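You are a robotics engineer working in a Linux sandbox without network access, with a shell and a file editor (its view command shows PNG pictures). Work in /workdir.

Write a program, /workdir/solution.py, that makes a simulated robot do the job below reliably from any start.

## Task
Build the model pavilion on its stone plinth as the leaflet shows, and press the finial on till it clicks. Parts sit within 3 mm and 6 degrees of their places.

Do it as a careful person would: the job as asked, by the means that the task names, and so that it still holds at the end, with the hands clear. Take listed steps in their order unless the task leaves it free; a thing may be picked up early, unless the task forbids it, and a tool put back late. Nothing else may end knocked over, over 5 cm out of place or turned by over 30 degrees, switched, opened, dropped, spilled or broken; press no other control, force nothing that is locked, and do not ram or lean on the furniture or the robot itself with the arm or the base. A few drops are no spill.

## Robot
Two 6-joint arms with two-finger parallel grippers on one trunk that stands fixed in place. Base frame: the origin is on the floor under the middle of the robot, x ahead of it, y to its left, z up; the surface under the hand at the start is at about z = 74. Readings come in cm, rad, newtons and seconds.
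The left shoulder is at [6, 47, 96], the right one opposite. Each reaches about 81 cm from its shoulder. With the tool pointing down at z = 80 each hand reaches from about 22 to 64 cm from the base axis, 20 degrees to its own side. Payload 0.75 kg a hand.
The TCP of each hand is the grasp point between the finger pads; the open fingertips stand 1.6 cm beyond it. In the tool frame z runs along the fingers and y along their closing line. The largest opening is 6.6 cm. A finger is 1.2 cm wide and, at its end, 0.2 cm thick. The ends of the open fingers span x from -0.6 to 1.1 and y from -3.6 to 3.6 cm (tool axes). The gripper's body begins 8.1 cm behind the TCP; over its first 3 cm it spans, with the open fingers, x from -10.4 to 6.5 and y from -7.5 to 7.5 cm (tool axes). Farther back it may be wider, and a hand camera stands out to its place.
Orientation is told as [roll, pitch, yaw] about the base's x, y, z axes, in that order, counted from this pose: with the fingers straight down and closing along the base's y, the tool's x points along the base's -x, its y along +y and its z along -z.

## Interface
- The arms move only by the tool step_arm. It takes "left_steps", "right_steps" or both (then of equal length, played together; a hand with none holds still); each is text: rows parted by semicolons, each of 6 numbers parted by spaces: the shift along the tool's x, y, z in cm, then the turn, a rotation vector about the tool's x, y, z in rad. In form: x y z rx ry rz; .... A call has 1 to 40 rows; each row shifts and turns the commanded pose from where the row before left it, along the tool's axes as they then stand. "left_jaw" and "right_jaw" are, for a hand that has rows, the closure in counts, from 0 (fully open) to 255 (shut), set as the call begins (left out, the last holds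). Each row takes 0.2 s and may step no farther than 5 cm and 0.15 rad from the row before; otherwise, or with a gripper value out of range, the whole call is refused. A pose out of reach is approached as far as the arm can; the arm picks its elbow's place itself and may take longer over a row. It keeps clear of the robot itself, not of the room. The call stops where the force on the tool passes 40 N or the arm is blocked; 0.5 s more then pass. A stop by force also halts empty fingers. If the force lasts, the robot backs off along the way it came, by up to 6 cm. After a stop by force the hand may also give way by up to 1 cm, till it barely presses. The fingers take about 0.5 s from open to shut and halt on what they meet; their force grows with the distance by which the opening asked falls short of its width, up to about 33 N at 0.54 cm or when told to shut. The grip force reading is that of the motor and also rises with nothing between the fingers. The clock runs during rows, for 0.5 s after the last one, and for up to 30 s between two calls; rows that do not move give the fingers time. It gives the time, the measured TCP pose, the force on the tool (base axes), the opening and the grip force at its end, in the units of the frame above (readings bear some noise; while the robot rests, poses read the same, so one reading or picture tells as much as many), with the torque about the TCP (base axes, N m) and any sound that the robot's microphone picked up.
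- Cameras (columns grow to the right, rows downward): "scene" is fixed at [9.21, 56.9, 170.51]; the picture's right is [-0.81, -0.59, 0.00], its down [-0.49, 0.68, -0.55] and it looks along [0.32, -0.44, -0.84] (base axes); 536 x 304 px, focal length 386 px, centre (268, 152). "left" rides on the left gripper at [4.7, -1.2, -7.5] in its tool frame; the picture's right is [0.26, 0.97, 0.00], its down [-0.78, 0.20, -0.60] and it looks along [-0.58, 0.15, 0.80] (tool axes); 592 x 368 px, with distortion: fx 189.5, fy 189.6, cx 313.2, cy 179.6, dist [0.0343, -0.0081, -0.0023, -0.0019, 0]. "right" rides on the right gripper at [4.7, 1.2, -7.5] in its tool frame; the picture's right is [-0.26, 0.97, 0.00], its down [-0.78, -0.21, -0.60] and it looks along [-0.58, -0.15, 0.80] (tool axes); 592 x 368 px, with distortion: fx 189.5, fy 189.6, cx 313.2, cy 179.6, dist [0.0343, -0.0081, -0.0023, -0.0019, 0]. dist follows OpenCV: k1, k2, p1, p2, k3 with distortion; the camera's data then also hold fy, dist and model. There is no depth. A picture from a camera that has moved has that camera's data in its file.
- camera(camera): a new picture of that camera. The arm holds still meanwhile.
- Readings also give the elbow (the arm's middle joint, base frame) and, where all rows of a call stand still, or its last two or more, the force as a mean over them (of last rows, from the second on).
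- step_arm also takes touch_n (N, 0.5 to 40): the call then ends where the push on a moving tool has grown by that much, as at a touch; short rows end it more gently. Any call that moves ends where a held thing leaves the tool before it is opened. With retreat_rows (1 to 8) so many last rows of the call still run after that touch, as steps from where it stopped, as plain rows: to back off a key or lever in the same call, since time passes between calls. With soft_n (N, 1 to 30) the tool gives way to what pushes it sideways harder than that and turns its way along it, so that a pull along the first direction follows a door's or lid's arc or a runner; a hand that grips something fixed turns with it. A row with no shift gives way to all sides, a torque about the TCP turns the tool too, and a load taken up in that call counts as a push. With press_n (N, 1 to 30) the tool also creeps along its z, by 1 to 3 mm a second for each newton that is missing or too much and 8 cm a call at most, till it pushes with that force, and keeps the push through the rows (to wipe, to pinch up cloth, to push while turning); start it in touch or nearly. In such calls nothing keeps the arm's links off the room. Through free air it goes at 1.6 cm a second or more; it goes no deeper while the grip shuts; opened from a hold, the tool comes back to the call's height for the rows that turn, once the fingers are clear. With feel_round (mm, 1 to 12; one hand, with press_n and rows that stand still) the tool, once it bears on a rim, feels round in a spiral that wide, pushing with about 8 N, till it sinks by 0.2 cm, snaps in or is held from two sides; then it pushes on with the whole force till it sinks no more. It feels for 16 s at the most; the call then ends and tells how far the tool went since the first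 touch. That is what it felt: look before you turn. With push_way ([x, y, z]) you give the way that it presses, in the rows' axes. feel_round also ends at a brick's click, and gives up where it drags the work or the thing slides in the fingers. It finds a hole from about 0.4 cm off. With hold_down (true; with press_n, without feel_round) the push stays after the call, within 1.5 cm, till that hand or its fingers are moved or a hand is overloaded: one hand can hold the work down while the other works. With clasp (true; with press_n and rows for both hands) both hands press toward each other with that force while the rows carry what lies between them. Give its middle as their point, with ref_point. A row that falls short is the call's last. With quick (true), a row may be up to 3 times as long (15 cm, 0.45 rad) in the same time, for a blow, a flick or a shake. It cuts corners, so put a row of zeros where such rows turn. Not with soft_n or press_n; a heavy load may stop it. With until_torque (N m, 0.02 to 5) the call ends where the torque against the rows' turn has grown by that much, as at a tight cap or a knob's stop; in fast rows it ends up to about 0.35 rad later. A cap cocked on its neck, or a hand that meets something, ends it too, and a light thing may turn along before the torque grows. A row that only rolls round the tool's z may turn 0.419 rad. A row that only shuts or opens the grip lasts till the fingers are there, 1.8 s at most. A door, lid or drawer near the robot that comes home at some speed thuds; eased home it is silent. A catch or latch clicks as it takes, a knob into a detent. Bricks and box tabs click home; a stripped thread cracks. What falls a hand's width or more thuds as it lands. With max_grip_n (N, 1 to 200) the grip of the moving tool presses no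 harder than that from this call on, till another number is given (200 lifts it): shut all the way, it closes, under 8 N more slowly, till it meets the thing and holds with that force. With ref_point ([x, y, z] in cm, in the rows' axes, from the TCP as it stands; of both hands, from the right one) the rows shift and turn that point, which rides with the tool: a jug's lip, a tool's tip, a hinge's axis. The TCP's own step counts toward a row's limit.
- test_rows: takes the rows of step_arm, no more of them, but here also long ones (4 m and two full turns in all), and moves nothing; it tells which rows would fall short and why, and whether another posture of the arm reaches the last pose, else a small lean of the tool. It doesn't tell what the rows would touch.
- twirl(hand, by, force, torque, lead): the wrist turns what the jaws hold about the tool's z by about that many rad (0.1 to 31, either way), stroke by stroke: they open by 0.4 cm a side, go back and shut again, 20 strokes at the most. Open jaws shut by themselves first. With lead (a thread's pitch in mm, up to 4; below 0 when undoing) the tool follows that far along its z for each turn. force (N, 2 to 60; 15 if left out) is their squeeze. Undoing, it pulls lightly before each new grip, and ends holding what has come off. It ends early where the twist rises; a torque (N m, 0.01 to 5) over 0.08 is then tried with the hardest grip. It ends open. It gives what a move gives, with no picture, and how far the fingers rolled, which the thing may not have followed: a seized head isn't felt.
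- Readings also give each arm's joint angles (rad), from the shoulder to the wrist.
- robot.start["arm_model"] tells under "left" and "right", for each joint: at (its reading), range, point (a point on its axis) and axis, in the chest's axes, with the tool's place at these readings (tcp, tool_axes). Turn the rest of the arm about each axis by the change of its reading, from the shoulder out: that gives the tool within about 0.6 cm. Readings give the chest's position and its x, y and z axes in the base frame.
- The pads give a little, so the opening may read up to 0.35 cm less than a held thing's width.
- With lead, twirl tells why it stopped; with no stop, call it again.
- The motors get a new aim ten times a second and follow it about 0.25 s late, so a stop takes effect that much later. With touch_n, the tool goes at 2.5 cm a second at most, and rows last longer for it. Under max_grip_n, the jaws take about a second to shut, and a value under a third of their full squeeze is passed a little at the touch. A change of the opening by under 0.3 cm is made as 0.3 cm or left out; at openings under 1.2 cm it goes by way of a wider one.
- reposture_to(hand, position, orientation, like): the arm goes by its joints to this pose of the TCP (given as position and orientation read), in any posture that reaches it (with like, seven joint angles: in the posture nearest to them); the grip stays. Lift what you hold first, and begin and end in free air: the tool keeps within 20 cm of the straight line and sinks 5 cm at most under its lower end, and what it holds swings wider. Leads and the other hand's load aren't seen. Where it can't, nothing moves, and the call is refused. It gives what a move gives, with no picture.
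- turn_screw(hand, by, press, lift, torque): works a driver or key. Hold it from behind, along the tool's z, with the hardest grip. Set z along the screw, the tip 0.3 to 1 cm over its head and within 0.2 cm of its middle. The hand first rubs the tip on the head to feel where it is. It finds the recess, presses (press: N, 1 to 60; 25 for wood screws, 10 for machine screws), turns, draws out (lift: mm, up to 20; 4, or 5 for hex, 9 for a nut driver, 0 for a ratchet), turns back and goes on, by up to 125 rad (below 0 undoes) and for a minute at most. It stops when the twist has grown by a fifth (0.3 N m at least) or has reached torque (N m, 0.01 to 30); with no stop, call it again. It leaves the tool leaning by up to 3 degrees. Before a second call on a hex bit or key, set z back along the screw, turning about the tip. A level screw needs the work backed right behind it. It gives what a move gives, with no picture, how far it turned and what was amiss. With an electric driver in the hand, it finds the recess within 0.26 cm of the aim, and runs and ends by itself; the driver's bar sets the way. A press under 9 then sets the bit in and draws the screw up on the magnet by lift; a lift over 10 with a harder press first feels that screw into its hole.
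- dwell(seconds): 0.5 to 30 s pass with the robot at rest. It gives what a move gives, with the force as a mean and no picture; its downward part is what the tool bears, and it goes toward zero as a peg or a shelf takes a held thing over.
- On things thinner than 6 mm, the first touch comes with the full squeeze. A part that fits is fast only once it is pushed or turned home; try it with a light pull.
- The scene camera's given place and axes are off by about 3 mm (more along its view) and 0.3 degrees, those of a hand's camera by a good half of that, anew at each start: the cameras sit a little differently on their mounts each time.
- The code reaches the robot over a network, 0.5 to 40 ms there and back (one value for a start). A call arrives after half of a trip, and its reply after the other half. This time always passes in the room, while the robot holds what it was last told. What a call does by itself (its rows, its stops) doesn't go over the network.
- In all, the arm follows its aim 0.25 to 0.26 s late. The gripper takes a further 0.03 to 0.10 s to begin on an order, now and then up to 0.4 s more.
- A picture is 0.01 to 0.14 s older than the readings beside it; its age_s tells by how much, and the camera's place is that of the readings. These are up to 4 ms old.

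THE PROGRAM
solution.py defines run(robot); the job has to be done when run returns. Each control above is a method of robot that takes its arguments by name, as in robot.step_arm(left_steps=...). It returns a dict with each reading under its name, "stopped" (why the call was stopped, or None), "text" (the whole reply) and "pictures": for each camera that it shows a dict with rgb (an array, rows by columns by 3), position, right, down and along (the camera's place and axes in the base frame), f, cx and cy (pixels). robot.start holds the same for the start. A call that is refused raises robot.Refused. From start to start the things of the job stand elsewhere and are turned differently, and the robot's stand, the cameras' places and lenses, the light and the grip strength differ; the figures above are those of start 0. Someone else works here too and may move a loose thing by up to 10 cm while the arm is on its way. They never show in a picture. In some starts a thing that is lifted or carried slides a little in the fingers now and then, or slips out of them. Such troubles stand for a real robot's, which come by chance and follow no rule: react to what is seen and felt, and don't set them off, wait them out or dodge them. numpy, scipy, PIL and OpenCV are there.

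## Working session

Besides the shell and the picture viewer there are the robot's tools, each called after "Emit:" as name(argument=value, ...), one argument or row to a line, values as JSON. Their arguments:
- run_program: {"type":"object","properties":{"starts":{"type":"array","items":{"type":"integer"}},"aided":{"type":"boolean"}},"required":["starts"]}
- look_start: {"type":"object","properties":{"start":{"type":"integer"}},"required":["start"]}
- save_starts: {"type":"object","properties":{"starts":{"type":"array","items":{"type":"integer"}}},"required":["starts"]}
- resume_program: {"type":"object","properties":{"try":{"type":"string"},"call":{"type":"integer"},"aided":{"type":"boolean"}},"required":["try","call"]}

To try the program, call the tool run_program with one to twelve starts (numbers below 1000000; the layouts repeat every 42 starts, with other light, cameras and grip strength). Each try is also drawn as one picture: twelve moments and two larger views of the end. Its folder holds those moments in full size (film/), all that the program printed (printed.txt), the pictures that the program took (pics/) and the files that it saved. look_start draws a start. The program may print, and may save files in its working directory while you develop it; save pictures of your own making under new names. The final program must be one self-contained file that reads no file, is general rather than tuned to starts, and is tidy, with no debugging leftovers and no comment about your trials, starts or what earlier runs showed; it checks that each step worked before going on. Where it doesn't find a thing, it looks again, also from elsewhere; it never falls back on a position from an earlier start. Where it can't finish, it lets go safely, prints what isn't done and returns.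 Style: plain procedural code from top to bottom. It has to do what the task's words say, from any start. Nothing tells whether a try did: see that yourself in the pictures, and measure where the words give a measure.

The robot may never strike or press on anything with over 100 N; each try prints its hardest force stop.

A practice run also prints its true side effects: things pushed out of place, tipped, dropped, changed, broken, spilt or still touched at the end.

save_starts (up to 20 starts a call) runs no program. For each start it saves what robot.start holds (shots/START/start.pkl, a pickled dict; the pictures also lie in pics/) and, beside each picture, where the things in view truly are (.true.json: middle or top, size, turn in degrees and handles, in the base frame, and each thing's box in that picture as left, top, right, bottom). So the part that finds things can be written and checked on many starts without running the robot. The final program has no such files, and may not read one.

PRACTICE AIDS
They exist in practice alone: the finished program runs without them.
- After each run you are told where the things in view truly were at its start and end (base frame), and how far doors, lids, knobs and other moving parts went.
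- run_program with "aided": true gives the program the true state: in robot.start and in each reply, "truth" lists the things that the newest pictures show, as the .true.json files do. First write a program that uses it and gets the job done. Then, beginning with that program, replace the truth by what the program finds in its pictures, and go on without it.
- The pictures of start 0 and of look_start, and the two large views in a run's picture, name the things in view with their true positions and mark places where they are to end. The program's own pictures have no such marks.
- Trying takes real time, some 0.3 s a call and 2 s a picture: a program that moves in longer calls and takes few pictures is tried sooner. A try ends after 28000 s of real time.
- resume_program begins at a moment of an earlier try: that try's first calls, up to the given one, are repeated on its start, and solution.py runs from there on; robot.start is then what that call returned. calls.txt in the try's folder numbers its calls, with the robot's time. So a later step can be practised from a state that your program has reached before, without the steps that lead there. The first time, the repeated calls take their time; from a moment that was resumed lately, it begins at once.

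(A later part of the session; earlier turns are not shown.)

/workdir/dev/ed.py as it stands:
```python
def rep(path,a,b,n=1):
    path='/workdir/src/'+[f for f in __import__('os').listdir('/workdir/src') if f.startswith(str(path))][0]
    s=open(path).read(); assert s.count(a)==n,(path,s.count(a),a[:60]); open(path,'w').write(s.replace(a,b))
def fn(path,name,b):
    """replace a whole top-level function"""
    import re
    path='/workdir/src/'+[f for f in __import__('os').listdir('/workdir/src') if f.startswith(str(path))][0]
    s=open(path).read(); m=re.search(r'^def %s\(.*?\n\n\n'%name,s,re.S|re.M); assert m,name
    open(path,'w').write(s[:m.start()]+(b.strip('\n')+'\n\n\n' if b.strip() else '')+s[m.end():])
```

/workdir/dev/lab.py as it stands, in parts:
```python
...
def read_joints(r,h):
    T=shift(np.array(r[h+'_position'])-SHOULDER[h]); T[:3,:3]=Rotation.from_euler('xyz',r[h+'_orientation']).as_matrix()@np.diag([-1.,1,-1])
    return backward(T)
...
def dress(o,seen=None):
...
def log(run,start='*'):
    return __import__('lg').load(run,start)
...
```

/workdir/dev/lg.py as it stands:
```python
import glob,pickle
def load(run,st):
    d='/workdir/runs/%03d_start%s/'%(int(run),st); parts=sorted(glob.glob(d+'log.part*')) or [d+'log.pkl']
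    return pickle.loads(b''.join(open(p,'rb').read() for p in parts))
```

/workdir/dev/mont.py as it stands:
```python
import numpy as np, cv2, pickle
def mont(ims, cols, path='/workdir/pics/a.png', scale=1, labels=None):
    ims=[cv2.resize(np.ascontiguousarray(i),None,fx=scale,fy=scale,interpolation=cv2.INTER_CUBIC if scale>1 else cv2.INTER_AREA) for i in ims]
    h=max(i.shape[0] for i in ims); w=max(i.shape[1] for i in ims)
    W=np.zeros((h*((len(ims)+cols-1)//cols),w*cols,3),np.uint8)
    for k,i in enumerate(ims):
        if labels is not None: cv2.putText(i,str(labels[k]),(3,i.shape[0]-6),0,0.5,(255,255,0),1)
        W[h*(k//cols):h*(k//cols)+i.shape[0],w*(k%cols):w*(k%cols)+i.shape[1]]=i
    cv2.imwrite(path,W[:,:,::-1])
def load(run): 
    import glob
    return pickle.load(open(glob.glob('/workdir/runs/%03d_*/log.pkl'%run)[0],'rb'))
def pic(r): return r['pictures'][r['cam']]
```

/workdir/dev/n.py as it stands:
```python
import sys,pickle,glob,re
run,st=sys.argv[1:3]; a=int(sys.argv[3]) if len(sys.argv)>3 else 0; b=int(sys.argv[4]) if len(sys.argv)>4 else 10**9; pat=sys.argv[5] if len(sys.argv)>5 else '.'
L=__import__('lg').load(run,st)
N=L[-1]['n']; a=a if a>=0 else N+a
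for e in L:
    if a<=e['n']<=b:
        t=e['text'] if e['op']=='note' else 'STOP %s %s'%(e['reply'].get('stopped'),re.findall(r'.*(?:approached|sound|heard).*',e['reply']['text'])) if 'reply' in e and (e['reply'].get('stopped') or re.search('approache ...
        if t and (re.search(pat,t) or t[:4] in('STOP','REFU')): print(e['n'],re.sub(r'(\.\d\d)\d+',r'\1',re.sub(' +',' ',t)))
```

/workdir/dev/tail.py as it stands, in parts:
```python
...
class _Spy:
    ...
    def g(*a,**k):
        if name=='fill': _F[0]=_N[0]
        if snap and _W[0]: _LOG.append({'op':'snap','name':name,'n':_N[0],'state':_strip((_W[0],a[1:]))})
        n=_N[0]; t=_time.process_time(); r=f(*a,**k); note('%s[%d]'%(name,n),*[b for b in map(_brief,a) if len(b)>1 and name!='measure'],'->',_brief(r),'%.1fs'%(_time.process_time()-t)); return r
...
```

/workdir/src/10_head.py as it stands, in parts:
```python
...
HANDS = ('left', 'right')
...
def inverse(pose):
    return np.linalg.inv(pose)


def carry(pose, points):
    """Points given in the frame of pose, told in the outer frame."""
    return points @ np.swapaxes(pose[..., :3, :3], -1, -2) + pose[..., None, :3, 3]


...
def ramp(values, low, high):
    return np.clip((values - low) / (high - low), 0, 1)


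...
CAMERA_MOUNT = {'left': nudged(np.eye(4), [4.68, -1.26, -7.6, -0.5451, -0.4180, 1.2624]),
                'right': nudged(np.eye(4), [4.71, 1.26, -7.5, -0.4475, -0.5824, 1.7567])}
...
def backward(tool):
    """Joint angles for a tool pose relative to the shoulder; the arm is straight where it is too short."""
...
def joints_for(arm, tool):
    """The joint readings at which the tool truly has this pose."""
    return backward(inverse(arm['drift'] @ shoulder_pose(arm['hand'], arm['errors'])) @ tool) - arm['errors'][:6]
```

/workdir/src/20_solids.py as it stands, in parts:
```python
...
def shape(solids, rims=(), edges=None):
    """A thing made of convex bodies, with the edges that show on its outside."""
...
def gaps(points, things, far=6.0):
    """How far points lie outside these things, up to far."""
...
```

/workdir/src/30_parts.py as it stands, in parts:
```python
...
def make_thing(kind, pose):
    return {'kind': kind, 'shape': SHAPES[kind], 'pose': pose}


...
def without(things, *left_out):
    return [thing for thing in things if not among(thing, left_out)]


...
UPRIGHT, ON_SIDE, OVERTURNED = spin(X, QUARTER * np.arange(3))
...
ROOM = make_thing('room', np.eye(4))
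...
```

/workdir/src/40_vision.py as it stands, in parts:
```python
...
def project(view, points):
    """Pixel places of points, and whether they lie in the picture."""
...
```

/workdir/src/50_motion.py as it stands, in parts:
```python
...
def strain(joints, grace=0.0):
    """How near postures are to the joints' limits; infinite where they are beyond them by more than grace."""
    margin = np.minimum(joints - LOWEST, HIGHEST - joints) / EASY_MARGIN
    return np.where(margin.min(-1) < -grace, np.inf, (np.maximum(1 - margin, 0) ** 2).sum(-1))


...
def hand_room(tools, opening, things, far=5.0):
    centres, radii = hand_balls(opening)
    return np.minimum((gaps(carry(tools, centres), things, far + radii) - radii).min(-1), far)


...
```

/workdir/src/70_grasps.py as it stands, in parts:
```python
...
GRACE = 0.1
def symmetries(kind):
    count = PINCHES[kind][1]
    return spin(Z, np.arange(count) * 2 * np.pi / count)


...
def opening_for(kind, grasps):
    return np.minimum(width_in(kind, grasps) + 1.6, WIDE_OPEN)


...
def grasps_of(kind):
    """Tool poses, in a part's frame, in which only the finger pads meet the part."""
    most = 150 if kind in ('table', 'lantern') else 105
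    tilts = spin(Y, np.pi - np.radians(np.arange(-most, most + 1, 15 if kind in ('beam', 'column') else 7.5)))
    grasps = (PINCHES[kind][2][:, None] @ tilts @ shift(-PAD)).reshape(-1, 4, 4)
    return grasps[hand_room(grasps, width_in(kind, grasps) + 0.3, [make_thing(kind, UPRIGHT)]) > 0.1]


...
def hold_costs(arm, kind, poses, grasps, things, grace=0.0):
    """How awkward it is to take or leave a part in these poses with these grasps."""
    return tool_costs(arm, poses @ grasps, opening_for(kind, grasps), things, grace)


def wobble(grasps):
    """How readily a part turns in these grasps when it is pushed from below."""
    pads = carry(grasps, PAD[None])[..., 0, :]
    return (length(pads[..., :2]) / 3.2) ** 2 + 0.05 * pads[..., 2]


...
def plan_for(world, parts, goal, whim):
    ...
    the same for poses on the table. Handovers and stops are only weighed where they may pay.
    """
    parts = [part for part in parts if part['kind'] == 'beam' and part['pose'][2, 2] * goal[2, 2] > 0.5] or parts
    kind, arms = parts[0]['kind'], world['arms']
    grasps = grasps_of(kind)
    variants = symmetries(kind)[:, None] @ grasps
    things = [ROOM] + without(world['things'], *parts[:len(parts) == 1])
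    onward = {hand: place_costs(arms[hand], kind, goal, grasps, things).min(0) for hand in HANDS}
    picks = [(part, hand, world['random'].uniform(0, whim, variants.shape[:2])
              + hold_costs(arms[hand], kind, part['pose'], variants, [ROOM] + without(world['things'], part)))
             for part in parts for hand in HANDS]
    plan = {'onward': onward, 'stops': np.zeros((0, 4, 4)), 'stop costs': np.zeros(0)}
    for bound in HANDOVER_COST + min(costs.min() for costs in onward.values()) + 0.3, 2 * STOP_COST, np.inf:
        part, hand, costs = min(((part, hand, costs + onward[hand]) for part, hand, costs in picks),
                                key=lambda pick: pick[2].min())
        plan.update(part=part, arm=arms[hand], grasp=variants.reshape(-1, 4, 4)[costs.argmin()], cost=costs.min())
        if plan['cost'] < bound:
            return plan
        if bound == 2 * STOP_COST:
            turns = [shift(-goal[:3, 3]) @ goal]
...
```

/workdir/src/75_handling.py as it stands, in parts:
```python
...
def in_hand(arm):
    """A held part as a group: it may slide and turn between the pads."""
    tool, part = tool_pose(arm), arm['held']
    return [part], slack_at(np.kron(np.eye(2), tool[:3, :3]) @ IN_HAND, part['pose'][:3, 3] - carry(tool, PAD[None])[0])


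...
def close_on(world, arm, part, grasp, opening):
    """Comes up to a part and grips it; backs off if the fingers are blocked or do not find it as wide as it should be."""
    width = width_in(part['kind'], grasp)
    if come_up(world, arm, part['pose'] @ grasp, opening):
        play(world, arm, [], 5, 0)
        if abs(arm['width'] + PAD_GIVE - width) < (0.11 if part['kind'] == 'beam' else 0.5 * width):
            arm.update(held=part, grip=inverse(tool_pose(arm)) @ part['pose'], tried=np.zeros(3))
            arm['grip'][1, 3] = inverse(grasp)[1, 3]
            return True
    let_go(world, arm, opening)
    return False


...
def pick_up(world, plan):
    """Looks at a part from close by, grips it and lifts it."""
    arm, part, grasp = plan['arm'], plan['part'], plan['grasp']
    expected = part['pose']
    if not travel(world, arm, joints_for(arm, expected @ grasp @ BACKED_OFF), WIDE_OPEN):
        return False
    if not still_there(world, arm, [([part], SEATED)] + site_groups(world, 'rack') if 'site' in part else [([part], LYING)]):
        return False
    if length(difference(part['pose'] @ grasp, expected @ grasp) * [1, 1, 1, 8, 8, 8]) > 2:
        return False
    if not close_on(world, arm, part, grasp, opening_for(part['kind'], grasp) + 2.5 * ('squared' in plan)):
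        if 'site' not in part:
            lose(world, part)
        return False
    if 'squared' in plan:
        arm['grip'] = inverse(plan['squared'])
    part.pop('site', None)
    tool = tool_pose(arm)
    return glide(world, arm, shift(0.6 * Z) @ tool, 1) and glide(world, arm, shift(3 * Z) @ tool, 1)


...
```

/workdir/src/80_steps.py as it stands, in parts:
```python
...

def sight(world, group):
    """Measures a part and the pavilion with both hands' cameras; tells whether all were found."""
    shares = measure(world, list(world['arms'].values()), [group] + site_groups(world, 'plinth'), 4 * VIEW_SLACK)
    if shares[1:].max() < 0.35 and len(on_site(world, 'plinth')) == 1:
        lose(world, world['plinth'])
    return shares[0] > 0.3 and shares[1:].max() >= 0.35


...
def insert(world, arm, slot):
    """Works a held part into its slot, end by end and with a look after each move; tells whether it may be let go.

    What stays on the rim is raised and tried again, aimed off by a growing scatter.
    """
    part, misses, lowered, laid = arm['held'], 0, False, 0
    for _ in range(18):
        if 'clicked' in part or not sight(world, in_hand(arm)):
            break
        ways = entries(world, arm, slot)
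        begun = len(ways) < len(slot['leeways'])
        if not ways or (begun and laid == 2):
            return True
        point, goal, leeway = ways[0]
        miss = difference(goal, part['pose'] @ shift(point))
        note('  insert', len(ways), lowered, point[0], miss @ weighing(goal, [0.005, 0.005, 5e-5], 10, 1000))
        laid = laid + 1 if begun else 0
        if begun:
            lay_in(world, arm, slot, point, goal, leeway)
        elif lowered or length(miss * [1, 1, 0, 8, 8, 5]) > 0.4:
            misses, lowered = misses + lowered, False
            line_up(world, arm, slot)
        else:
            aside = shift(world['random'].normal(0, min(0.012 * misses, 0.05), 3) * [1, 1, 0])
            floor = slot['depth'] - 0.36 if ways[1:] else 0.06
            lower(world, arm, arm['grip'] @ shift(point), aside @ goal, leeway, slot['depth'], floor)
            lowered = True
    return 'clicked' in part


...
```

```bash
cd /workdir/dev; cat > /tmp/t.py <<'EOF'
exec(open('/workdir/dev/lab.py').read())
L=log(33,19); w=dress([e for e in L if e['op']=='snap' and e['n']==1297][0]['state'][0])
f=[t for t in w['things'] if t['kind']=='finial'][0]; print(f['pose'], carry(f['pose'],np.array([[0,0,2.55]])), carry(f['pose'],f['shape']['points'])[:,2].min())
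for t in w['things']: print(t['kind'],t['pose'][:3,3].round(1),end='; ')
V=symmetries('finial')[:,None]@grasps_of('finial')
for h in HANDS:
    a=w['arms'][h]; T=f['pose']@V; print(h,np.isfinite(strain(joints_for(a,T))).sum(), np.sort(hand_room(T,2.93,[ROOM]).ravel())[-5:])
print(np.degrees(np.arccos(-grasps_of('finial')[:,2,2])))
w=dress([e for e in L if e['op']=='snap' and e['n']==1145][0]['state'][0])
f=[t for t in w['things'] if t['kind']=='finial'][0]; print(f['pose'])
for h in HANDS:
    a=w['arms'][h]; T=f['pose']@V; ok=np.isfinite(strain(joints_for(a,T))); print(h,ok.sum(), np.sort(hand_room(T[ok],2.93,[ROOM]).ravel())[-5:],np.sort(hand_room(T[ok],2.93,[ROOM]+without(w['things'],f)).ravel())[-5:])
EOF
python3 /tmp/t.py; python3 - <<'EOF'
import glob,json,re
for s in range(42):
    for f in sorted(glob.glob('/workdir/shots/%d/pics/*.true.json'%s))[:3]:
        t=open(f).read()
        m=re.search(r'finial.{0,120}',t.replace('\n',' ').replace('  ',''))
        if m: print(s,re.sub(r'\s+',' ',m[0])[:60]); break
EOF
```

```text
[[  0.379   0.245   0.892  38.358]
 [  0.921  -0.19   -0.339 -30.432]
 [  0.087   0.951  -0.298  75.489]
 [  0.      0.      0.      1.   ]] [[ 40.633 -31.298  74.73 ]] 74.02570275798769
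plinth [ 55.6 -13.3  74. ]; leaflet [ 76.5 -22.1  74. ]; rack [37.7  7.8 74. ]; column [61.5 -8.2 75. ]; column [50.5 -7.4 75. ]; column [ 60.7 -19.1  75. ]; column [ 49.7 -18.4  75. ]; railing [ 50.1 -12.9  75.6]; railing [56.  -7.8 75.6]; railing [ 61.1 -13.7  75.6]; large roof [ 55.6 -13.4  85.9]; small roof [ 55.6 -13.3  93.4]; lantern [ 55.6 -13.3  90.3]; table [ 55.6 -13.3  75.6]; beam [ 50.1 -12.9  86.6]; beam [ 61.1 -13.7  86.6]; beam [56.  -7.8 85.2]; beam [ 55.2 -18.8  85.2]; finial [ 38.4 -30.4  75.5]; left 0 [-0.219 -0.206 -0.18  -0.172 -0.128]
right 149 [-0.219 -0.206 -0.18  -0.172 -0.128]
[ 97.5  90.   82.5  75.   67.5  60.   52.5  45.   37.5  30.   22.5  15.    7.5   0.    7.5  15.   22.5  30.   37.5  45.   52.5  60.   67.5  75.   82.5  90.   97.5 105. ]
[[  0.063   0.      0.998  38.893]
 [  0.998  -0.     -0.063 -20.116]
 [  0.      1.     -0.     75.145]
 [  0.      0.      0.      1.   ]]
left 0 [] []
right 143 [0.386 0.392 0.392 0.44  0.44 ] [-0.215 -0.167 -0.099 -0.043  0.001]
```

```bash
cd /workdir/dev; cat > sh.py <<'EOF'
import sys,glob,re,numpy as np,lg,collections
S=collections.defaultdict(list); W=collections.defaultdict(list); Gp=collections.defaultdict(list)
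for d in sorted(glob.glob('/workdir/runs/0*_start*')):
    run,st=re.search(r'(\d+)_start(\d+)',d).groups()
    if int(run)<int(sys.argv[1]): continue
    try: L=lg.load(int(run),st)
    except Exception: continue
    cur=[];g=[]; last=None; rep=None
    for e in L:
        if e['op']=='step_arm' and 'reply' in e: rep=e['reply']
        if e['op']!='note': continue
        t=e['text']
        if t.startswith('measure'): last=[float(x) for x in re.search(r'-> \[(.*)\]',t)[1].split()]
        if t.startswith('  insert'): cur.append((last[0],'%s:%s:%d'%(int(run),st,e['n'])))
        if t.startswith('  grip'): g.append((last[0],'%s:%s:%d'%(int(run),st,e['n'])))
        m=re.match(r'close_on\S+ (\w+) ([a-z ]+)@.*True',t)
        if m: W[m[2]].append(rep[m[1]+'_width'])
        m=re.match(r'fill\S+ ([a-z ]+)@',t)
        if m: S[m[1]]+=cur; Gp[m[1]]+=g; cur=[];g=[]
for k in S:
    print(k,len(S[k]),np.percentile([x[0] for x in S[k]],[5,50]).round(2),sorted(S[k])[:3],'| grip',np.percentile([x[0] for x in Gp[k]],[5,50]).round(2),sorted(Gp[k])[:2]); print('    widths',dict(collections.Counter(np.round(W[k],1).tolist())))
EOF
python3 sh.py 31
```

```text
table 24 [0.69 0.8 ] [(0.68, '33:20:86'), (0.69, '31:10:93'), (0.7, '32:9:135')] | grip [0.52 0.78] [(0.46, '32:19:145'), (0.52, '31:19:79')]
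    widths {3.6: 20, 3.7: 2}
railing 324 [0.59 0.78] [(0.5, '31:19:256'), (0.5, '33:20:203'), (0.53, '31:19:261')] | grip [0.59 0.94] [(0.3, '31:4:155'), (0.47, '33:21:272')]
    widths {0.5: 63}
column 166 [0.67 0.83] [(0.58, '31:4:708'), (0.62, '31:4:797'), (0.64, '31:18:547')] | grip [0.66 0.82] [(0.51, '31:10:816'), (0.59, '31:18:517')]
    widths {1.4: 27, 1.5: 30, 1.3: 1}
beam 138 [0.68 0.82] [(0.56, '33:21:903'), (0.59, '33:26:925'), (0.61, '33:21:918')] | grip [0.53 0.79] [(0.25, '31:19:1066'), (0.43, '31:15:535')]
    widths {1.5: 56, 1.3: 15}
large roof 11 [0.69 0.73] [(0.68, '33:21:1118'), (0.7, '31:1:1438'), (0.7, '31:4:1551')] | grip [0.63 0.92] [(0.6, '31:4:1538'), (0.63, '31:18:1121')]
    widths {5.2: 20}
lantern 7 [0.52 0.66] [(0.51, '31:4:1600'), (0.55, '31:1:1486'), (0.62, '33:20:1039')] | grip [0.58 0.78] [(0.57, '31:1:1481'), (0.61, '33:26:1069')]
    widths {4.1: 7}
small roof 9 [0.59 0.63] [(0.59, '33:21:1200'), (0.59, '33:26:1141'), (0.6, '33:26:1118')] | grip [0.5  0.62] [(0.48, '33:21:1194'), (0.56, '31:4:1640')]
    widths {2.3: 5, 2.2: 1}
finial 14 [0.33 0.64] [(0.32, '33:19:1168'), (0.33, '33:19:1165'), (0.57, '33:20:1168')] | grip [0.62 0.82] [(0.61, '33:19:1159'), (0.64, '31:1:1574')]
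    widths {1.3: 5, 2.0: 1}
```

```bash
cd /workdir/dev; cat > /tmp/e.py <<'EOF'
from ed import *
rep(75,"(0.11 if part['kind'] == 'beam' else 0.5 * width)","(0.11 if part['kind'] == 'beam' else 0.38)")
rep(75,"""    if not close_on(world, arm, part, grasp, opening_for(part['kind'], grasp) + 2.5""","""    if 'squared' in plan:
        part['pose'], grasp = part['pose'] @ grasp @ inverse(plan['squared']), plan['squared']
    if not close_on(world, arm, part, grasp, opening_for(part['kind'], grasp) + 2.5""")
rep(75,"""    if 'squared' in plan:
        arm['grip'] = inverse(plan['squared'])
""","")
rep(70,"""    picks = [(part, hand, world['random'].uniform(0, whim, variants.shape[:2])
              + hold_costs(arms[hand], kind, part['pose'], variants, [ROOM] + without(world['things'], part)))
             for part in parts for hand in HANDS]
""","""    picks = [(part, hand, pick_costs(world, arms[hand], part, variants) + world['random'].uniform(0, whim, variants.shape[:2]))
             for part in parts for hand in HANDS]
""")
rep(70,"def wobble(grasps):",'''def pick_costs(world, arm, part, grasps):
    """The cost of taking a part from where it lies with each of these grasps; it is high where only grace allows it."""
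    things = [ROOM] + without(world['things'], part)
    strict, lenient = (hold_costs(arm, part['kind'], part['pose'], grasps, things, grace) for grace in (0, GRACE))
    return np.minimum(strict, lenient + 8)


def wobble(grasps):''')
rep(80,"""def sight(world, group):
    \"\"\"Measures a part and the pavilion with both hands' cameras; tells whether all were found.\"\"\"""","""def sight(world, group, least=0.3):
    \"\"\"Measures a part and the pavilion with both hands' cameras; tells whether both show, the part by least or more.\"\"\"""")
rep(80,"return shares[0] > 0.3 and","return shares[0] > least and")
rep(80,"not sight(world, in_hand(arm)):","not sight(world, in_hand(arm), 0.42):")
EOF
python3 -c "import sys; sys.path.insert(0,'.'); exec(open('/tmp/e.py').read())"; python3 n.py 33 19 303 516 'insert|measure|pick_up|move_on|line_up|lower\[' | cut -c1-140; python3 n.py 33 19 322 375 '  lower'
```

```text
303 measure[301] -> [0.93 0.8 0.91] 0.4s
308 measure[307] -> [0.92 0.93] 0.2s
314 pick_up[303] plan(0.56 right column@[35. 11.9 77.4]) -> True 0.6s
314  move_on [0.53 inf inf]
317 measure[316] -> [0.87 1. ] 0.0s
323 measure[321] -> [0.91 0.68 1. ] 0.2s
323  insert 1 False 0. [-17.59 0.20 -21.29 -5.41 10.44 -2.82]
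324 line_up[323] right column@ -> True 0.0s
326 measure[324] -> [0.87 0.67 1. ] 0.2s
326  insert 1 False 0. [ -0.40 1.33 -20.14 7.23 1.09 -0.97 ]
346 lower[326] right [0.04 0.04 9. ] 1.40 0.06 -> None 0.1s
348 measure[346] -> [0.85 0.68 1. ] 0.2s
348  insert 1 True 0. [ -0.28 -2.46 -14.27 0.19 -0.09 0.36]
349 line_up[348] right column@ -> True 0.0s
351 measure[349] -> [0.88 0.67 1. ] 0.2s
351  insert 1 False 0. [ -0.75 1.99 -17.44 -0.00 -1.29 0.35]
367 lower[351] right [0.04 0.04 9. ] 1.40 0.06 -> None 0.1s
369 measure[367] -> [0.83 0.65 1. ] 0.4s
369  insert 1 True 0. [ -1.17 -0.88 -14.08 -7.03 -13.50 -16.90]
371 line_up[369] right column@ -> True 0.0s
373 measure[371] -> [0.87 0.64 1. ] 0.4s
373  insert 1 False 0. [ 1.37 -2.71 -16.11 -12.78 -4.83 5.99]
404 lower[373] right [0.04 0.04 9. ] 1.40 0.06 -> None 0.2s
406 measure[404] -> [0.83 0.63 1. ] 0.3s
406  insert 1 True 0. [ -3.33 2.68 -13.53 1.20 4.42 19.30]
408 line_up[406] right column@ -> True 0.0s
410 measure[408] -> [0.9 0.63 1. ] 0.4s
410  insert 1 False 0. [ -2.99 2.76 -16.11 3.55 7.71 2.21]
412 line_up[410] right column@ -> True 0.0s
414 measure[412] -> [0.87 0.68 1. ] 0.2s
414  insert 1 False 0. [ 1.55 -1.81 -18.58 -8.93 -4.52 -3.69]
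440 lower[414] right [0.04 0.04 9. ] 1.40 0.06 -> None 0.1s
442 measure[440] -> [0.85 0.69 1. ] 0.2s
442  insert 1 True 0. [ 2.02 -3.03 -14.02 -7.89 -28.25 -5.83]
444 line_up[442] right column@ -> True 0.0s
446 measure[444] -> [0.84 0.68 1. ] 0.2s
446  insert 1 False 0. [ 2.65 -2.14 -16.03 -9.41 -9.90 6.71]
460 lower[446] right [0.04 0.04 9. ] 1.40 0.06 -> None 0.1s
462 measure[460] -> [0.89 0.71 1. ] 0.2s
462  insert 1 True 0. [ -1.75 4.16 -13.81 13.24 2.04 13.84 ]
465 line_up[462] right column@ -> True 0.0s
467 measure[465] -> [0.82 0.69 1. ] 0.2s
467  insert 1 False 0. [ -0.97 -0.62 -16.87 -0.62 -2.07 -2.04]
480 lower[467] right [0.04 0.04 9. ] 1.40 0.06 -> None 0.1s
482 measure[480] -> [0.85 0.69 1. ] 0.2s
482  insert 1 True 0. [ -0.16 -0.48 -12.86 -0.83 -10.12 -8.80]
483 line_up[482] right column@ -> True 0.0s
485 measure[483] -> [0.87 0.71 1. ] 0.2s
485  insert 1 False 0. [ -1.24 -0.15 -18.19 -6.09 4.86 -1.86]
509 lower[485] right [0.04 0.04 9. ] 1.40 0.06 -> None 0.1s
511 measure[509] -> [0.82 0.7 0.8 ] 0.4s
511 insert[321] right column@ -> True 5.2s
516 measure[514] -> [0.92 0.68 0.99] 0.3s
327  lower [ -0.40 1.33 -20.14 7.23 1.09 -0.97 ] False 0
328  lower [ -1.28 1.1 -20.97 3.90 4.87 3.35] False 0.
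329  lower [ 1.02 0.80 -17.71 3.74 0.12 2.14 ] False 0
330  lower [ 0.35 -0.50 -17.49 5.04 0.74 3.77] True 0.5
331  lower [ 0.88 -1.23 -13.95 3.85 -2.24 2.51] False 0
332  lower [ 0.00 -0.78 -15.77 3.32 -5.75 3.80] False 0.
333  lower [ 0.54 -0.87 -15.44 6.10 -8.75 2.50] False 0.
334  lower [ 0.60 -0.78 -14.43 6.13 -8.77 2.54] False 0
335  lower [ -1.85 0.36 -19.40 5.84 -8.63 5.17] False 0.
336  lower [ -0.68 0.07 -18.47 3.60 -15.41 5.42] True 0
337  lower [ -0.68 0.07 -18.47 3.60 -15.41 5.42] True 1
338  lower [ 0.79 -0.23 -16.83 2.73 -20.39 5.26] False 0
339  lower [ 0.72 -0.16 -16.84 2.73 -20.39 5.25] True 0.
340  lower [ 0.12 -0.98 -15.25 2.87 -8.24 5.17] False 0
341  lower [ 0.11 -0.25 -16.25 3.25 -13.53 6.50] True 0.
342  lower [ -0.54 -0.56 -14.46 2.39 -11.76 4.56] True 0
343  lower [ -0.21 -0.72 -12.46 2.09 -10.83 -0.35] True 0
344  lower [ -0.86 -0.09 -12.39 2.52 -6.11 -0.93] True 1
345  lower [ -1.04 -0.24 -12.40 0.24 -5.08 -0.53] True 2
352  lower [ -0.84 1.87 -17.44 -0.00 -1.29 0.35] False 0
353  lower [ -0.00 -0.16 -17.16 -8.04 -3.31 -0.53] True 0.
354  lower [ 0.69 -0.32 -15.32 -7.99 -8.86 -1.93] False 0
355  lower [ 0.23 -0.27 -15.74 -8.94 -7.12 0.08] True 0.
356  lower [ 1.28 -1.38 -13.22 -10.13 -9.99 -6.21] False 0
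357  lower [ 1.03 -0.95 -13.34 -9.18 -8.35 -8.61] False 0.
358  lower [ -0.58 -0.29 -16.38 -9.37 -9.35 -7.75] False 0.
359  lower [ -0.70 -0.07 -16.57 -7.08 -8.16 -9.40] False 0.
360  lower [ 0.19 -0.18 -15.45 -7.95 -10.89 -8.84] True 0
361  lower [ -0.71 0.07 -15.78 -8.89 -6.92 -7.06] False 1
362  lower [ -0.24 -0.82 -15.78 -10.20 -7.60 -9.66] False 1.
363  lower [ 0.35 -0.53 -15.46 -9.30 -11.58 -9.45] True 1.
364  lower [ 0.11 -0.51 -13.25 -10.67 -12.35 -6.99] True 0
365  lower [ -0.74 -0.30 -13.26 -8.36 -7.82 -9.00] True 1
366  lower [ -0.96 -0.25 -13.27 -8.37 -7.81 -9.01] True 2
374  lower [ 1.83 -2.15 -16.11 -12.78 -4.83 5.99] False 0
375  lower [ 1.62 -0.30 -15.87 -5.76 -3.43 8.29] False 0.
```

```bash
cd /workdir/dev; python3 show.py 33:19 big full 347 348 405 406; python3 n.py 33 19 374 465 '  lower' | cut -c1-70 | awk 'NR>24 && NR<32 || NR>50 && NR<57 || NR>62'
```

```text
398  lower [ -0.88 0.06 -17.04 -2.34 -9.42 14.77] True 0.
399  lower [ -0.52 -0.11 -14.92 -0.44 -10.68 12.56] True 0
400  lower [ -0.20 -0.00 -13.30 -2.16 -12.76 13.20] True 0
401  lower [ -0.89 0.46 -13.41 -1.80 -10.38 15.87] True 1
402  lower [ -1.29 0.57 -13.44 -7.24 -5.51 19.69] False 2
403  lower [ -1.24 0.55 -13.44 -7.69 -4.64 19.73] False 2.
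415  lower [ 1.39 -1.58 -18.58 -8.93 -4.52 -3.69] False 0
435  lower [ -0.85 -0.07 -17.21 0.51 -18.50 2.19] True 0.
436  lower [ 0.49 -0.31 -14.97 -0.88 -21.55 4.97] True 0
437  lower [ 0.81 -0.50 -12.66 -1.74 -24.18 1.50] True 0
438  lower [ 0.24 -0.58 -12.57 -3.52 -20.68 3.57] True 1
439  lower [ -0.17 -0.56 -12.59 -2.99 -19.28 1.30] True 2
447  lower [ 3. -2.44 -16.03 -9.41 -9.90 6.71] False 0
454  lower [ -0.34 0.34 -14.80 -2.11 -4.02 14.44] True 0
455  lower [ -0.45 0.55 -14.19 -3.92 -3.98 18.86] True 0
456  lower [ -1.15 0.25 -14.22 -4.92 3.20 20.51] False 1
457  lower [ -0.28 0.14 -14.10 -0.77 -2.22 13.04] True 1.
458  lower [ -1.36 -0.03 -14.04 -4.95 5.45 18.34] False 2.
459  lower [ -0.03 -0.21 -14.11 -2.94 -3.31 11.62] True 2.
```

View /workdir/pics/a.png

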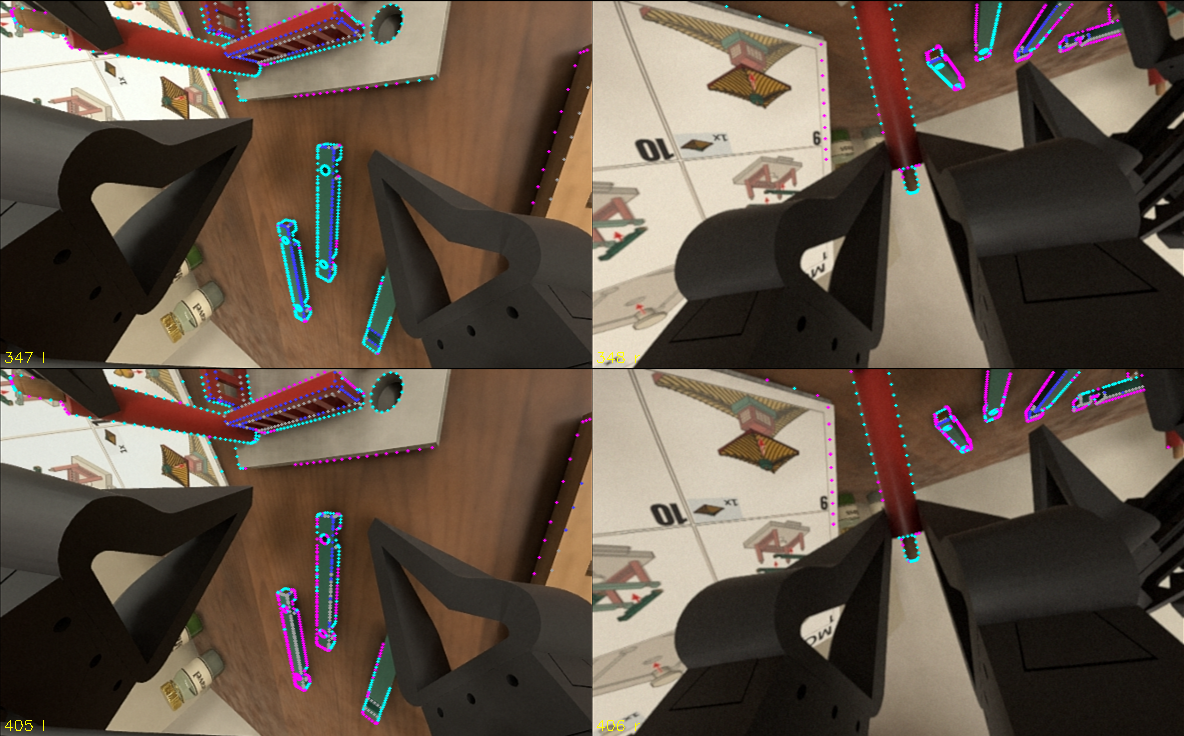

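```bash
cd /workdir/dev; cat > ov.py <<'EOF'
exec(open('/workdir/dev/lab.py').read())
import collections
R=collections.defaultdict(list)
for d in sorted(glob.glob('/workdir/runs/0*_start*')):
    run,st=map(int,re.search(r'(\d+)_start(\d+)',d).groups())
    if run<int(sys.argv[1]): continue
    try: L=log(run,st)
    except Exception: continue
    n=0; w=None; lastw=None
    for e in L:
        if e['op']=='fit': lastw=e['world']
        if e['op']!='note': continue
        t=e['text']
        if t.startswith('  insert') and w is None: w=lastw; n=0
        if t.startswith('lower['): n+=1
        m=re.match(r'insert\[(\d+)\] (\w+) ([a-z ]+)@',t)
        if m and w:
            a=w['arms'][m[2]]; loc=inverse(inverse(a['grip'])@CAMERA_MOUNT[m[2]])[:3,3]; px,ok=project(dict(a['lens'],pose=np.eye(4)),loc)
            R[m[3]].append((int(px[1]),n,'%d:%d:%s'%(run,st,m[1]))); w=None
for k in('column','table','railing','beam'):
    r=sorted(R[k]); print(k,[(a,b) for a,b,c in r] if k=='column' else '', 'bad:',[x for x in r if x[1]>=3+(k=='beam')], len(r), np.mean([x[1] for x in r]))
EOF
python3 ov.py 31
```

```text
column [(-155, 3), (-150, 5), (-139, 3), (-132, 1), (-132, 2), (-130, 4), (-122, 1), (-121, 2), (-119, 1), (-69, 1), (-68, 1), (-68, 5), (-67, 1), (-66, 1), (-64, 7), (-60, 3), (-60, 4), (-57, 2), (-56, 1), (-54, 1), (-53, 1), (-16, 1), (-15, 1), (-13, 3), (-10, 1), (-9, 1), (-9, 1), (-7, 1), (-7, 1), (-2, 1), (-1, 1), (17, 1), (17, 1), (22, 1), (23, 3), (33, 1), (35, 1), (38, 1), (38, 2), (51, 1), (52, 1), (53, 2), (54, 1), (54, 1), (54, 1), (55, 1), (56, 1), (74, 2), (93, 2), (96, 2), (105, 5)] bad: [(-155, 3, '31:19:628'), (-150, 5, '31:19:515'), (-139, 3, '31:19:837'), (-130, 4, '31:21:380'), (-68, 5, '31:4:667'), (-64, 7, '33:19:321'), (-60, 3, '31:18:423'), (-60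, 4, '31:1:877'), (-13, 3, '33:20:332'), (23, 3, '33:26:587'), (105, 5, '31:21:619')] 51 1.8235294117647058
table  bad: [] 16 1.1875
railing  bad: [(74, 6, '31:10:506'), (76, 7, '31:4:554'), (76, 21, '31:1:155'), (82, 3, '32:19:284'), (83, 11, '31:18:252'), (84, 10, '31:19:213'), (85, 6, '31:19:389'), (85, 17, '31:4:211'), (88, 3, '32:18:225'), (88, 11, '31:10:239'), (97, 3, '31:15:176'), (99, 11, '31:1:535'), (101, 3, '33:26:301'), (114, 5, '31:21:148'), (121, 3, '32:21:330'), (122, 3, '33:21:308')] 49 3.4693877551020407
beam  bad: [(123, 23, '31:21:904'), (134, 4, '31:10:1072'), (143, 11, '31:4:1144'), (149, 5, '31:20:633'), (155, 4, '31:18:1008'), (156, 5, '31:20:783'), (156, 8, '31:4:1435'), (157, 4, '33:21:996'), (158, 4, '31:18:929'), (158, 5, '31:10:875'), (158, 5, '31:1:1329')] 49 2.836734693877551
```

```bash
cd /workdir/dev; cat > /tmp/e.py <<'EOF'
from ed import *
fn(70,'place_costs','''
def place_costs(arm, kind, goal, grasps, things, grace=0.0):
    """The cost of putting a part at its goal, for each of its symmetries and each grasp.

    It is less where the part stays clear of the hand's camera, and its foot within that camera's picture.
    """
    cameras = grasps @ CAMERA_MOUNT[arm['hand']]
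    camera_gap = gaps(cameras[:, :3, 3], [make_thing(kind, UPRIGHT)])
    foot_row = project(dict(arm['lens'], pose=np.eye(4)), inverse(cameras)[:, :3, 3])[0][:, 1]
    return (3 * hold_costs(arm, kind, goal @ symmetries(kind)[:, None], grasps, things, grace)
            + wobble(grasps) + 0.2 * (6 - camera_gap) + 1.3 * ramp(-foot_row, -30, 60))
''')
EOF
python3 -c "import sys; sys.path.insert(0,'.'); exec(open('/tmp/e.py').read())"; python3 n.py 33 21 122 310 'pick_up|move_on|lose|seek|grip|approach|put_down|hand_over|watch|measure' | cut -c1-150; python3 n.py 33 21 405 425 'height|nudge|insert|check|plan_for' | cut -c1-150
```

```text
122 measure[121] -> [0.99 1. ] 0.1s
127 measure[126] -> [0.11 1. ] 0.2s
127 lose[127] table@[61.4 7. 74. ] -> None 0.0s
127 pick_up[122] plan(3.20 left table@[61.4 7. 74. ]) -> False 0.6s
173 seek[127] table@[60.2 14.8 74.9] -> True 8.1s
178 measure[177] -> [0.54 1. ] 0.1s
182 close_on[178] left table@[60.3 14.3 74.9] 5.40 -> True 0.0s
184 pick_up[173] plan(2.78 left table@[60.5 14.4 77.9]) -> True 0.5s
184  move_on [ inf 4.84 2.40]
187 measure[186] -> [0.74 1. ] 0.1s
187  grip [ 0.52 -1.79 -5.14 -36.50 63.80 -33.93]
192 put_down[184] left -> True 0.5s
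197 measure[196] -> [0.98 1. ] 0.1s
197 pick_up[192] plan(0.53 right table@[32.3 -1.4 74.9]) -> False 0.4s
200 measure[199] -> [0.88 1. ] 0.1s
204 close_on[200] right table@[32.3 -1.4 74.9] 5.40 -> True 0.0s
206 pick_up[197] plan(0.90 right table@[32.2 -1.7 77.8]) -> True 0.1s
206  move_on [0.17 inf inf]
209 measure[208] -> [0.81 1. ] 0.0s
209  grip [ 0.59 0.19 0.81 -8.65 -7.96 15.77]
211 approach[206] right table@ -> True 0.4s
213 watch[211] right ([1] .) table@ -> True 0.4s
215 measure[213] -> [0.8 0.86 1. ] 0.2s
234 measure[232] -> [0.76 0.85 0.94] 0.2s
239 measure[237] -> [0.53 0.82 0.97] 0.5s
244 measure[243] -> [0.95 0.78] 0.2s
248 close_on[244] left railing@[33.6 15.9 75. ] 2.20 -> True 0.0s
250 pick_up[239] plan(3.24 left railing@[33.5 15.8 77.9]) -> True 0.6s
250  move_on [3.10 7.31 inf]
253 measure[252] -> [1. 1.] 0.0s
253  grip [ -3.59 0.45 1.07 -11.94 -85.46 3.17]
260 approach[250] left railing@ -> False 0.4s
260  move_on [5.98 7.64 inf]
263 measure[262] -> [0.95 1. ] 0.0s
263  grip [ -5.71 0.12 -1.05 10.32 -69.88 -10.23]
269 approach[260] left railing@ -> False 0.1s
269  move_on [ inf 8.02 inf]
272 measure[271] -> [0.47 1. ] 0.1s
272  grip [0. 0. 0. 0. 0. 0.]
276 measure[274] -> [0.67 1. 1. ] 0.1s
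280 close_on[276] right railing@[42.1 1.2 88.1] 2.20 -> True 0.0s
283 hand_over[269] left -> True 0.9s
283  move_on [6.07 4.61 inf]
288 measure[287] -> [0.92 1. ] 0.0s
288  grip [-0.10 -0.49 2.21 17.81 20.61 -4.19]
292 measure[290] -> [0.79 1. 1. ] 0.1s
296 close_on[292] left railing@[37.1 1.2 86.7] 2.20 -> True 0.0s
299 hand_over[283] right -> True 1.0s
299  move_on [3.13 7.30 inf]
304 measure[303] -> [1. 1.] 0.0s
304  grip [ 1.69 0.69 -0.64 -15.59 50.14 -9.72]
306 approach[299] left railing@ -> True 0.5s
308 watch[306] left ([1] .) railing@ -> True 0.6s
310 measure[308] -> [0.8 0.85 0.83] 0.2s
408  insert 1 True 4.2 [ -5.62 -0.95 -10.39 -15.94 36.13 -20.69]
412  insert 1 True 4.2 [ -2.10 1.34 -14.90 -15.38 94.09 6.58]
416 insert[392] right railing@ -> True 1.4s
421 check[419] railing@[ 50.9 -16. 75.4] railing@ -> None 0.3s
421  height 0.35 [ 1.70 0.10 -1.60 -0.19 -52.46 1.54 ]
421 nudge[421] railing@[ 50.9 -16. 75.4] railing@ -> False 0.1s
421 plan_for[421] [1] 0.40 -> plan(0.46 right railing@[ 50.9 -16. 75.4]) 0.0s
```

```bash
cd /workdir/dev; cat > /tmp/t.py <<'EOF'
exec(open('/workdir/dev/lab.py').read())
L=log(33,21)
for e in L:
    if e['op']=='camera' and 60<e['n']<180:
        for t in e['reply'].get('truth',[]):
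            if 'table' in str(t.get('name','')): print(e['n'],t.get('middle'),end='; ')
print()
for e in L:
    if e['op']=='step_arm' and 252<=e['n']<=260:
        r=e['reply']; print(e['n'],r['left_position'],read_joints(r,'left'),backward(e['cmd']['left'])-read_joints(r,'left'),r['left_ft_force'],r['stopped'],'approached' in r['text'])
EOF
python3 /tmp/t.py;  python3 show.py 33:21 full 127 253 263 zoom 420 421
```

```text
252 [51.48, -5.11, 86.69] [-0.795  1.044  0.614 -0.252  0.949  0.361] [-0.003 -0.01  -0.021 -0.004  0.002 -0.004] [-11.9, 13.7, 0.2] None False
254 [50.97, -5.33, 84.59] [-0.804  1.199  0.347 -0.217  1.14   0.314] [-0.005  0.045 -0.136  0.006  0.063 -0.017] [-8.6, 9.2, -0.3] None False
255 [51.2, -5.5, 83.51] [-0.805  1.234  0.314 -0.213  1.132  0.314] [ 0.002  0.021 -0.07   0.002  0.023 -0.001] [-8.8, 9.1, 2.7] None False
256 [50.97, -5.23, 82.05] [-0.804  1.233  0.359 -0.217  1.108  0.322] [ 0.002  0.036 -0.127  0.002  0.057 -0.012] [-6.1, 6.6, 0.2] None False
257 [50.95, -5.22, 82.17] [-0.804  1.235  0.35  -0.216  1.117  0.319] [ 0.002  0.034 -0.104  0.005  0.04  -0.016] [-9.5, 10.5, 1.9] None False
258 [51.02, -5.19, 81.42] [-0.803  1.242  0.362 -0.217  1.098  0.319] [ 0.001  0.041 -0.129  0.007  0.056 -0.015] [1.4, -2.3, 0.9] None False
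259 [51.08, -5.15, 81.25] [-0.804  1.23   0.392 -0.214  1.075  0.319] [ 0.     0.039 -0.145  0.004  0.072 -0.011] [10.5, -10.0, 0.4] None False
260 [51.04, -5.27, 82.18] [-0.804  1.243  0.335 -0.214  1.12   0.317] [ 0.001  0.018 -0.082 -0.001  0.032 -0.006] [-8.8, 7.3, 0.9] None False
```

View /workdir/pics/a.png

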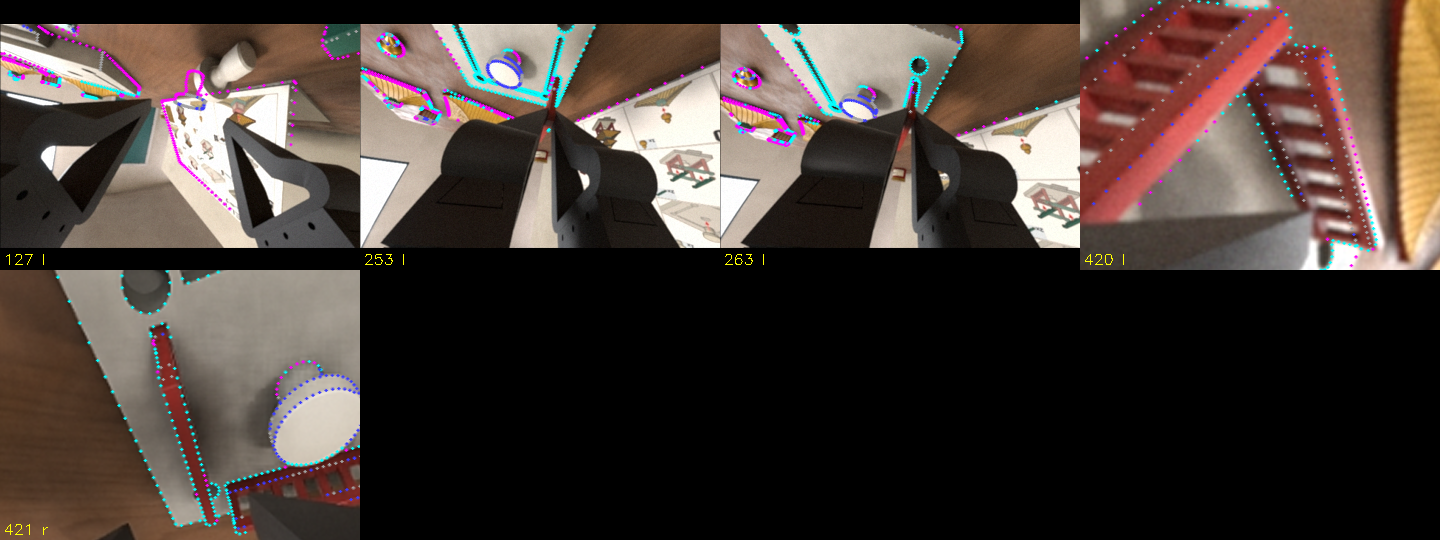

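```bash
cd /workdir/dev; cat > tr.py <<'EOF'
"""tr.py run start a b name: true places of a thing at the pictures"""
import sys,lg
L=lg.load(int(sys.argv[1]),sys.argv[2]); a,b=map(int,sys.argv[3:5]); last=None
for e in L:
    if e['op']=='camera' and a<=e['n']<=b:
        v=[(t.get('middle'),t.get('turn_deg',t.get('turned'))) for t in e['reply'].get('truth',[]) if any(sys.argv[5] in str(x) for x in t.values() if isinstance(x,str))]
        if v: print(e['n'],v if v!=last else '=',end='; '); last=v
print()
EOF
python3 - <<'EOF'
import lg
L=lg.load(33,'21'); e=[e for e in L if e['op']=='camera'][25]; print(list(e['reply'])); t=e['reply'].get('truth'); print(type(t), str(t)[:400])
EOF
```

```text
['stopped', 'text', 'taken', 'truth', 'pictures']
<class 'list'> []
```

```bash
cd /workdir/dev; python3 tr.py 33 21 0 180 table | cut -c1-400; python3 - <<'EOF'
exec(open('/workdir/dev/lab.py').read())
L=log(33,21)
print([ (e['n'],e['kw']['camera'][0]) for e in L if e['op']=='camera' and 55<e['n']<135])
for e in L:
    if e['op'] in('step_arm','reposture_to') and 122<=e['n']<=130:
        r=e['reply']; print(e['n'],list(e['kw'])[0],r['left_position'],r['left_orientation'],r['left_ft_force'],r['text'][-60:])
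EOF
python3 show.py 33:21 big full table 94 122 127 130
```

```text
[(58, 'l'), (61, 'l'), (64, 'l'), (67, 'l'), (70, 'l'), (94, 'l'), (99, 'r'), (122, 'r'), (127, 'l'), (131, 'l'), (134, 'l')]
123 hand [36.38, 46.82, 112.15] [0.0, -0.286, -0.004] [5.4, -1.3, 3.2] st axes: [[1.0, 0.0, 0.0], [0.0, 1.0, 0.0], [0.0, 0.0, 1.0]]
124 right_steps [36.38, 46.82, 112.15] [0.0, -0.286, -0.004] [4.5, -0.1, 3.5] st axes: [[1.0, 0.0, 0.0], [0.0, 1.0, 0.0], [0.0, 0.0, 1.0]]
125 hand [36.38, 46.85, 112.15] [0.0, -0.286, -0.004] [4.2, -1.4, 3.7] st axes: [[1.0, 0.0, 0.0], [0.0, 1.0, 0.0], [0.0, 0.0, 1.0]]
126 left_steps [58.75, 12.68, 81.12] [-0.113, -1.058, -0.937] [-5.4, 2.8, 3.5] st axes: [[1.0, 0.0, 0.0], [0.0, 1.0, 0.0], [0.0, 0.0, 1.0]]
128 hand [58.8, 12.65, 81.04] [-0.112, -1.058, -0.937] [-7.5, 3.6, 3.8] st axes: [[1.0, 0.0, 0.0], [0.0, 1.0, 0.0], [0.0, 0.0, 1.0]]
129 left_steps [48.06, 25.75, 84.38] [0.732, -0.025, -2.644] [1.8, -1.5, 2.6] st axes: [[1.0, 0.0, 0.0], [0.0, 1.0, 0.0], [0.0, 0.0, 1.0]]
130 left_steps [48.06, 25.75, 84.38] [0.731, -0.026, -2.644] [1.1, 0.0, 3.0] st axes: [[1.0, 0.0, 0.0], [0.0, 1.0, 0.0], [0.0, 0.0, 1.0]]Traceback (most recent call last):
  File "/workdir/dev/show.py", line 18, in <module>
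    part=min([t for t in w['things'] if kind in(None,t['kind'])],key=lambda t:length(middle_of(t)-carry(v['pose'],np.array([[0,-3,10.]]))[0]))
ValueError: min() iterable argument is empty
```

View /workdir/pics/a.png

```text
The path /workdir/pics/a.png does not exist. Please provide a valid path.
```

```bash
cd /workdir/dev; python3 show.py 33:21 full table 64 94 99 122 127 any 131 134 137
```

```text
Traceback (most recent call last):
  File "/workdir/dev/show.py", line 18, in <module>
    part=min([t for t in w['things'] if kind in(None,t['kind'])],key=lambda t:length(middle_of(t)-carry(v['pose'],np.array([[0,-3,10.]]))[0]))
ValueError: min() iterable argument is empty
```

View /workdir/pics/a.png

```text
The path /workdir/pics/a.png does not exist. Please provide a valid path.
```

```bash
cd /workdir/dev; python3 show.py 33:21 full table 70 94 99 122 127 any 131 134 137
```

```text
(no output)
```

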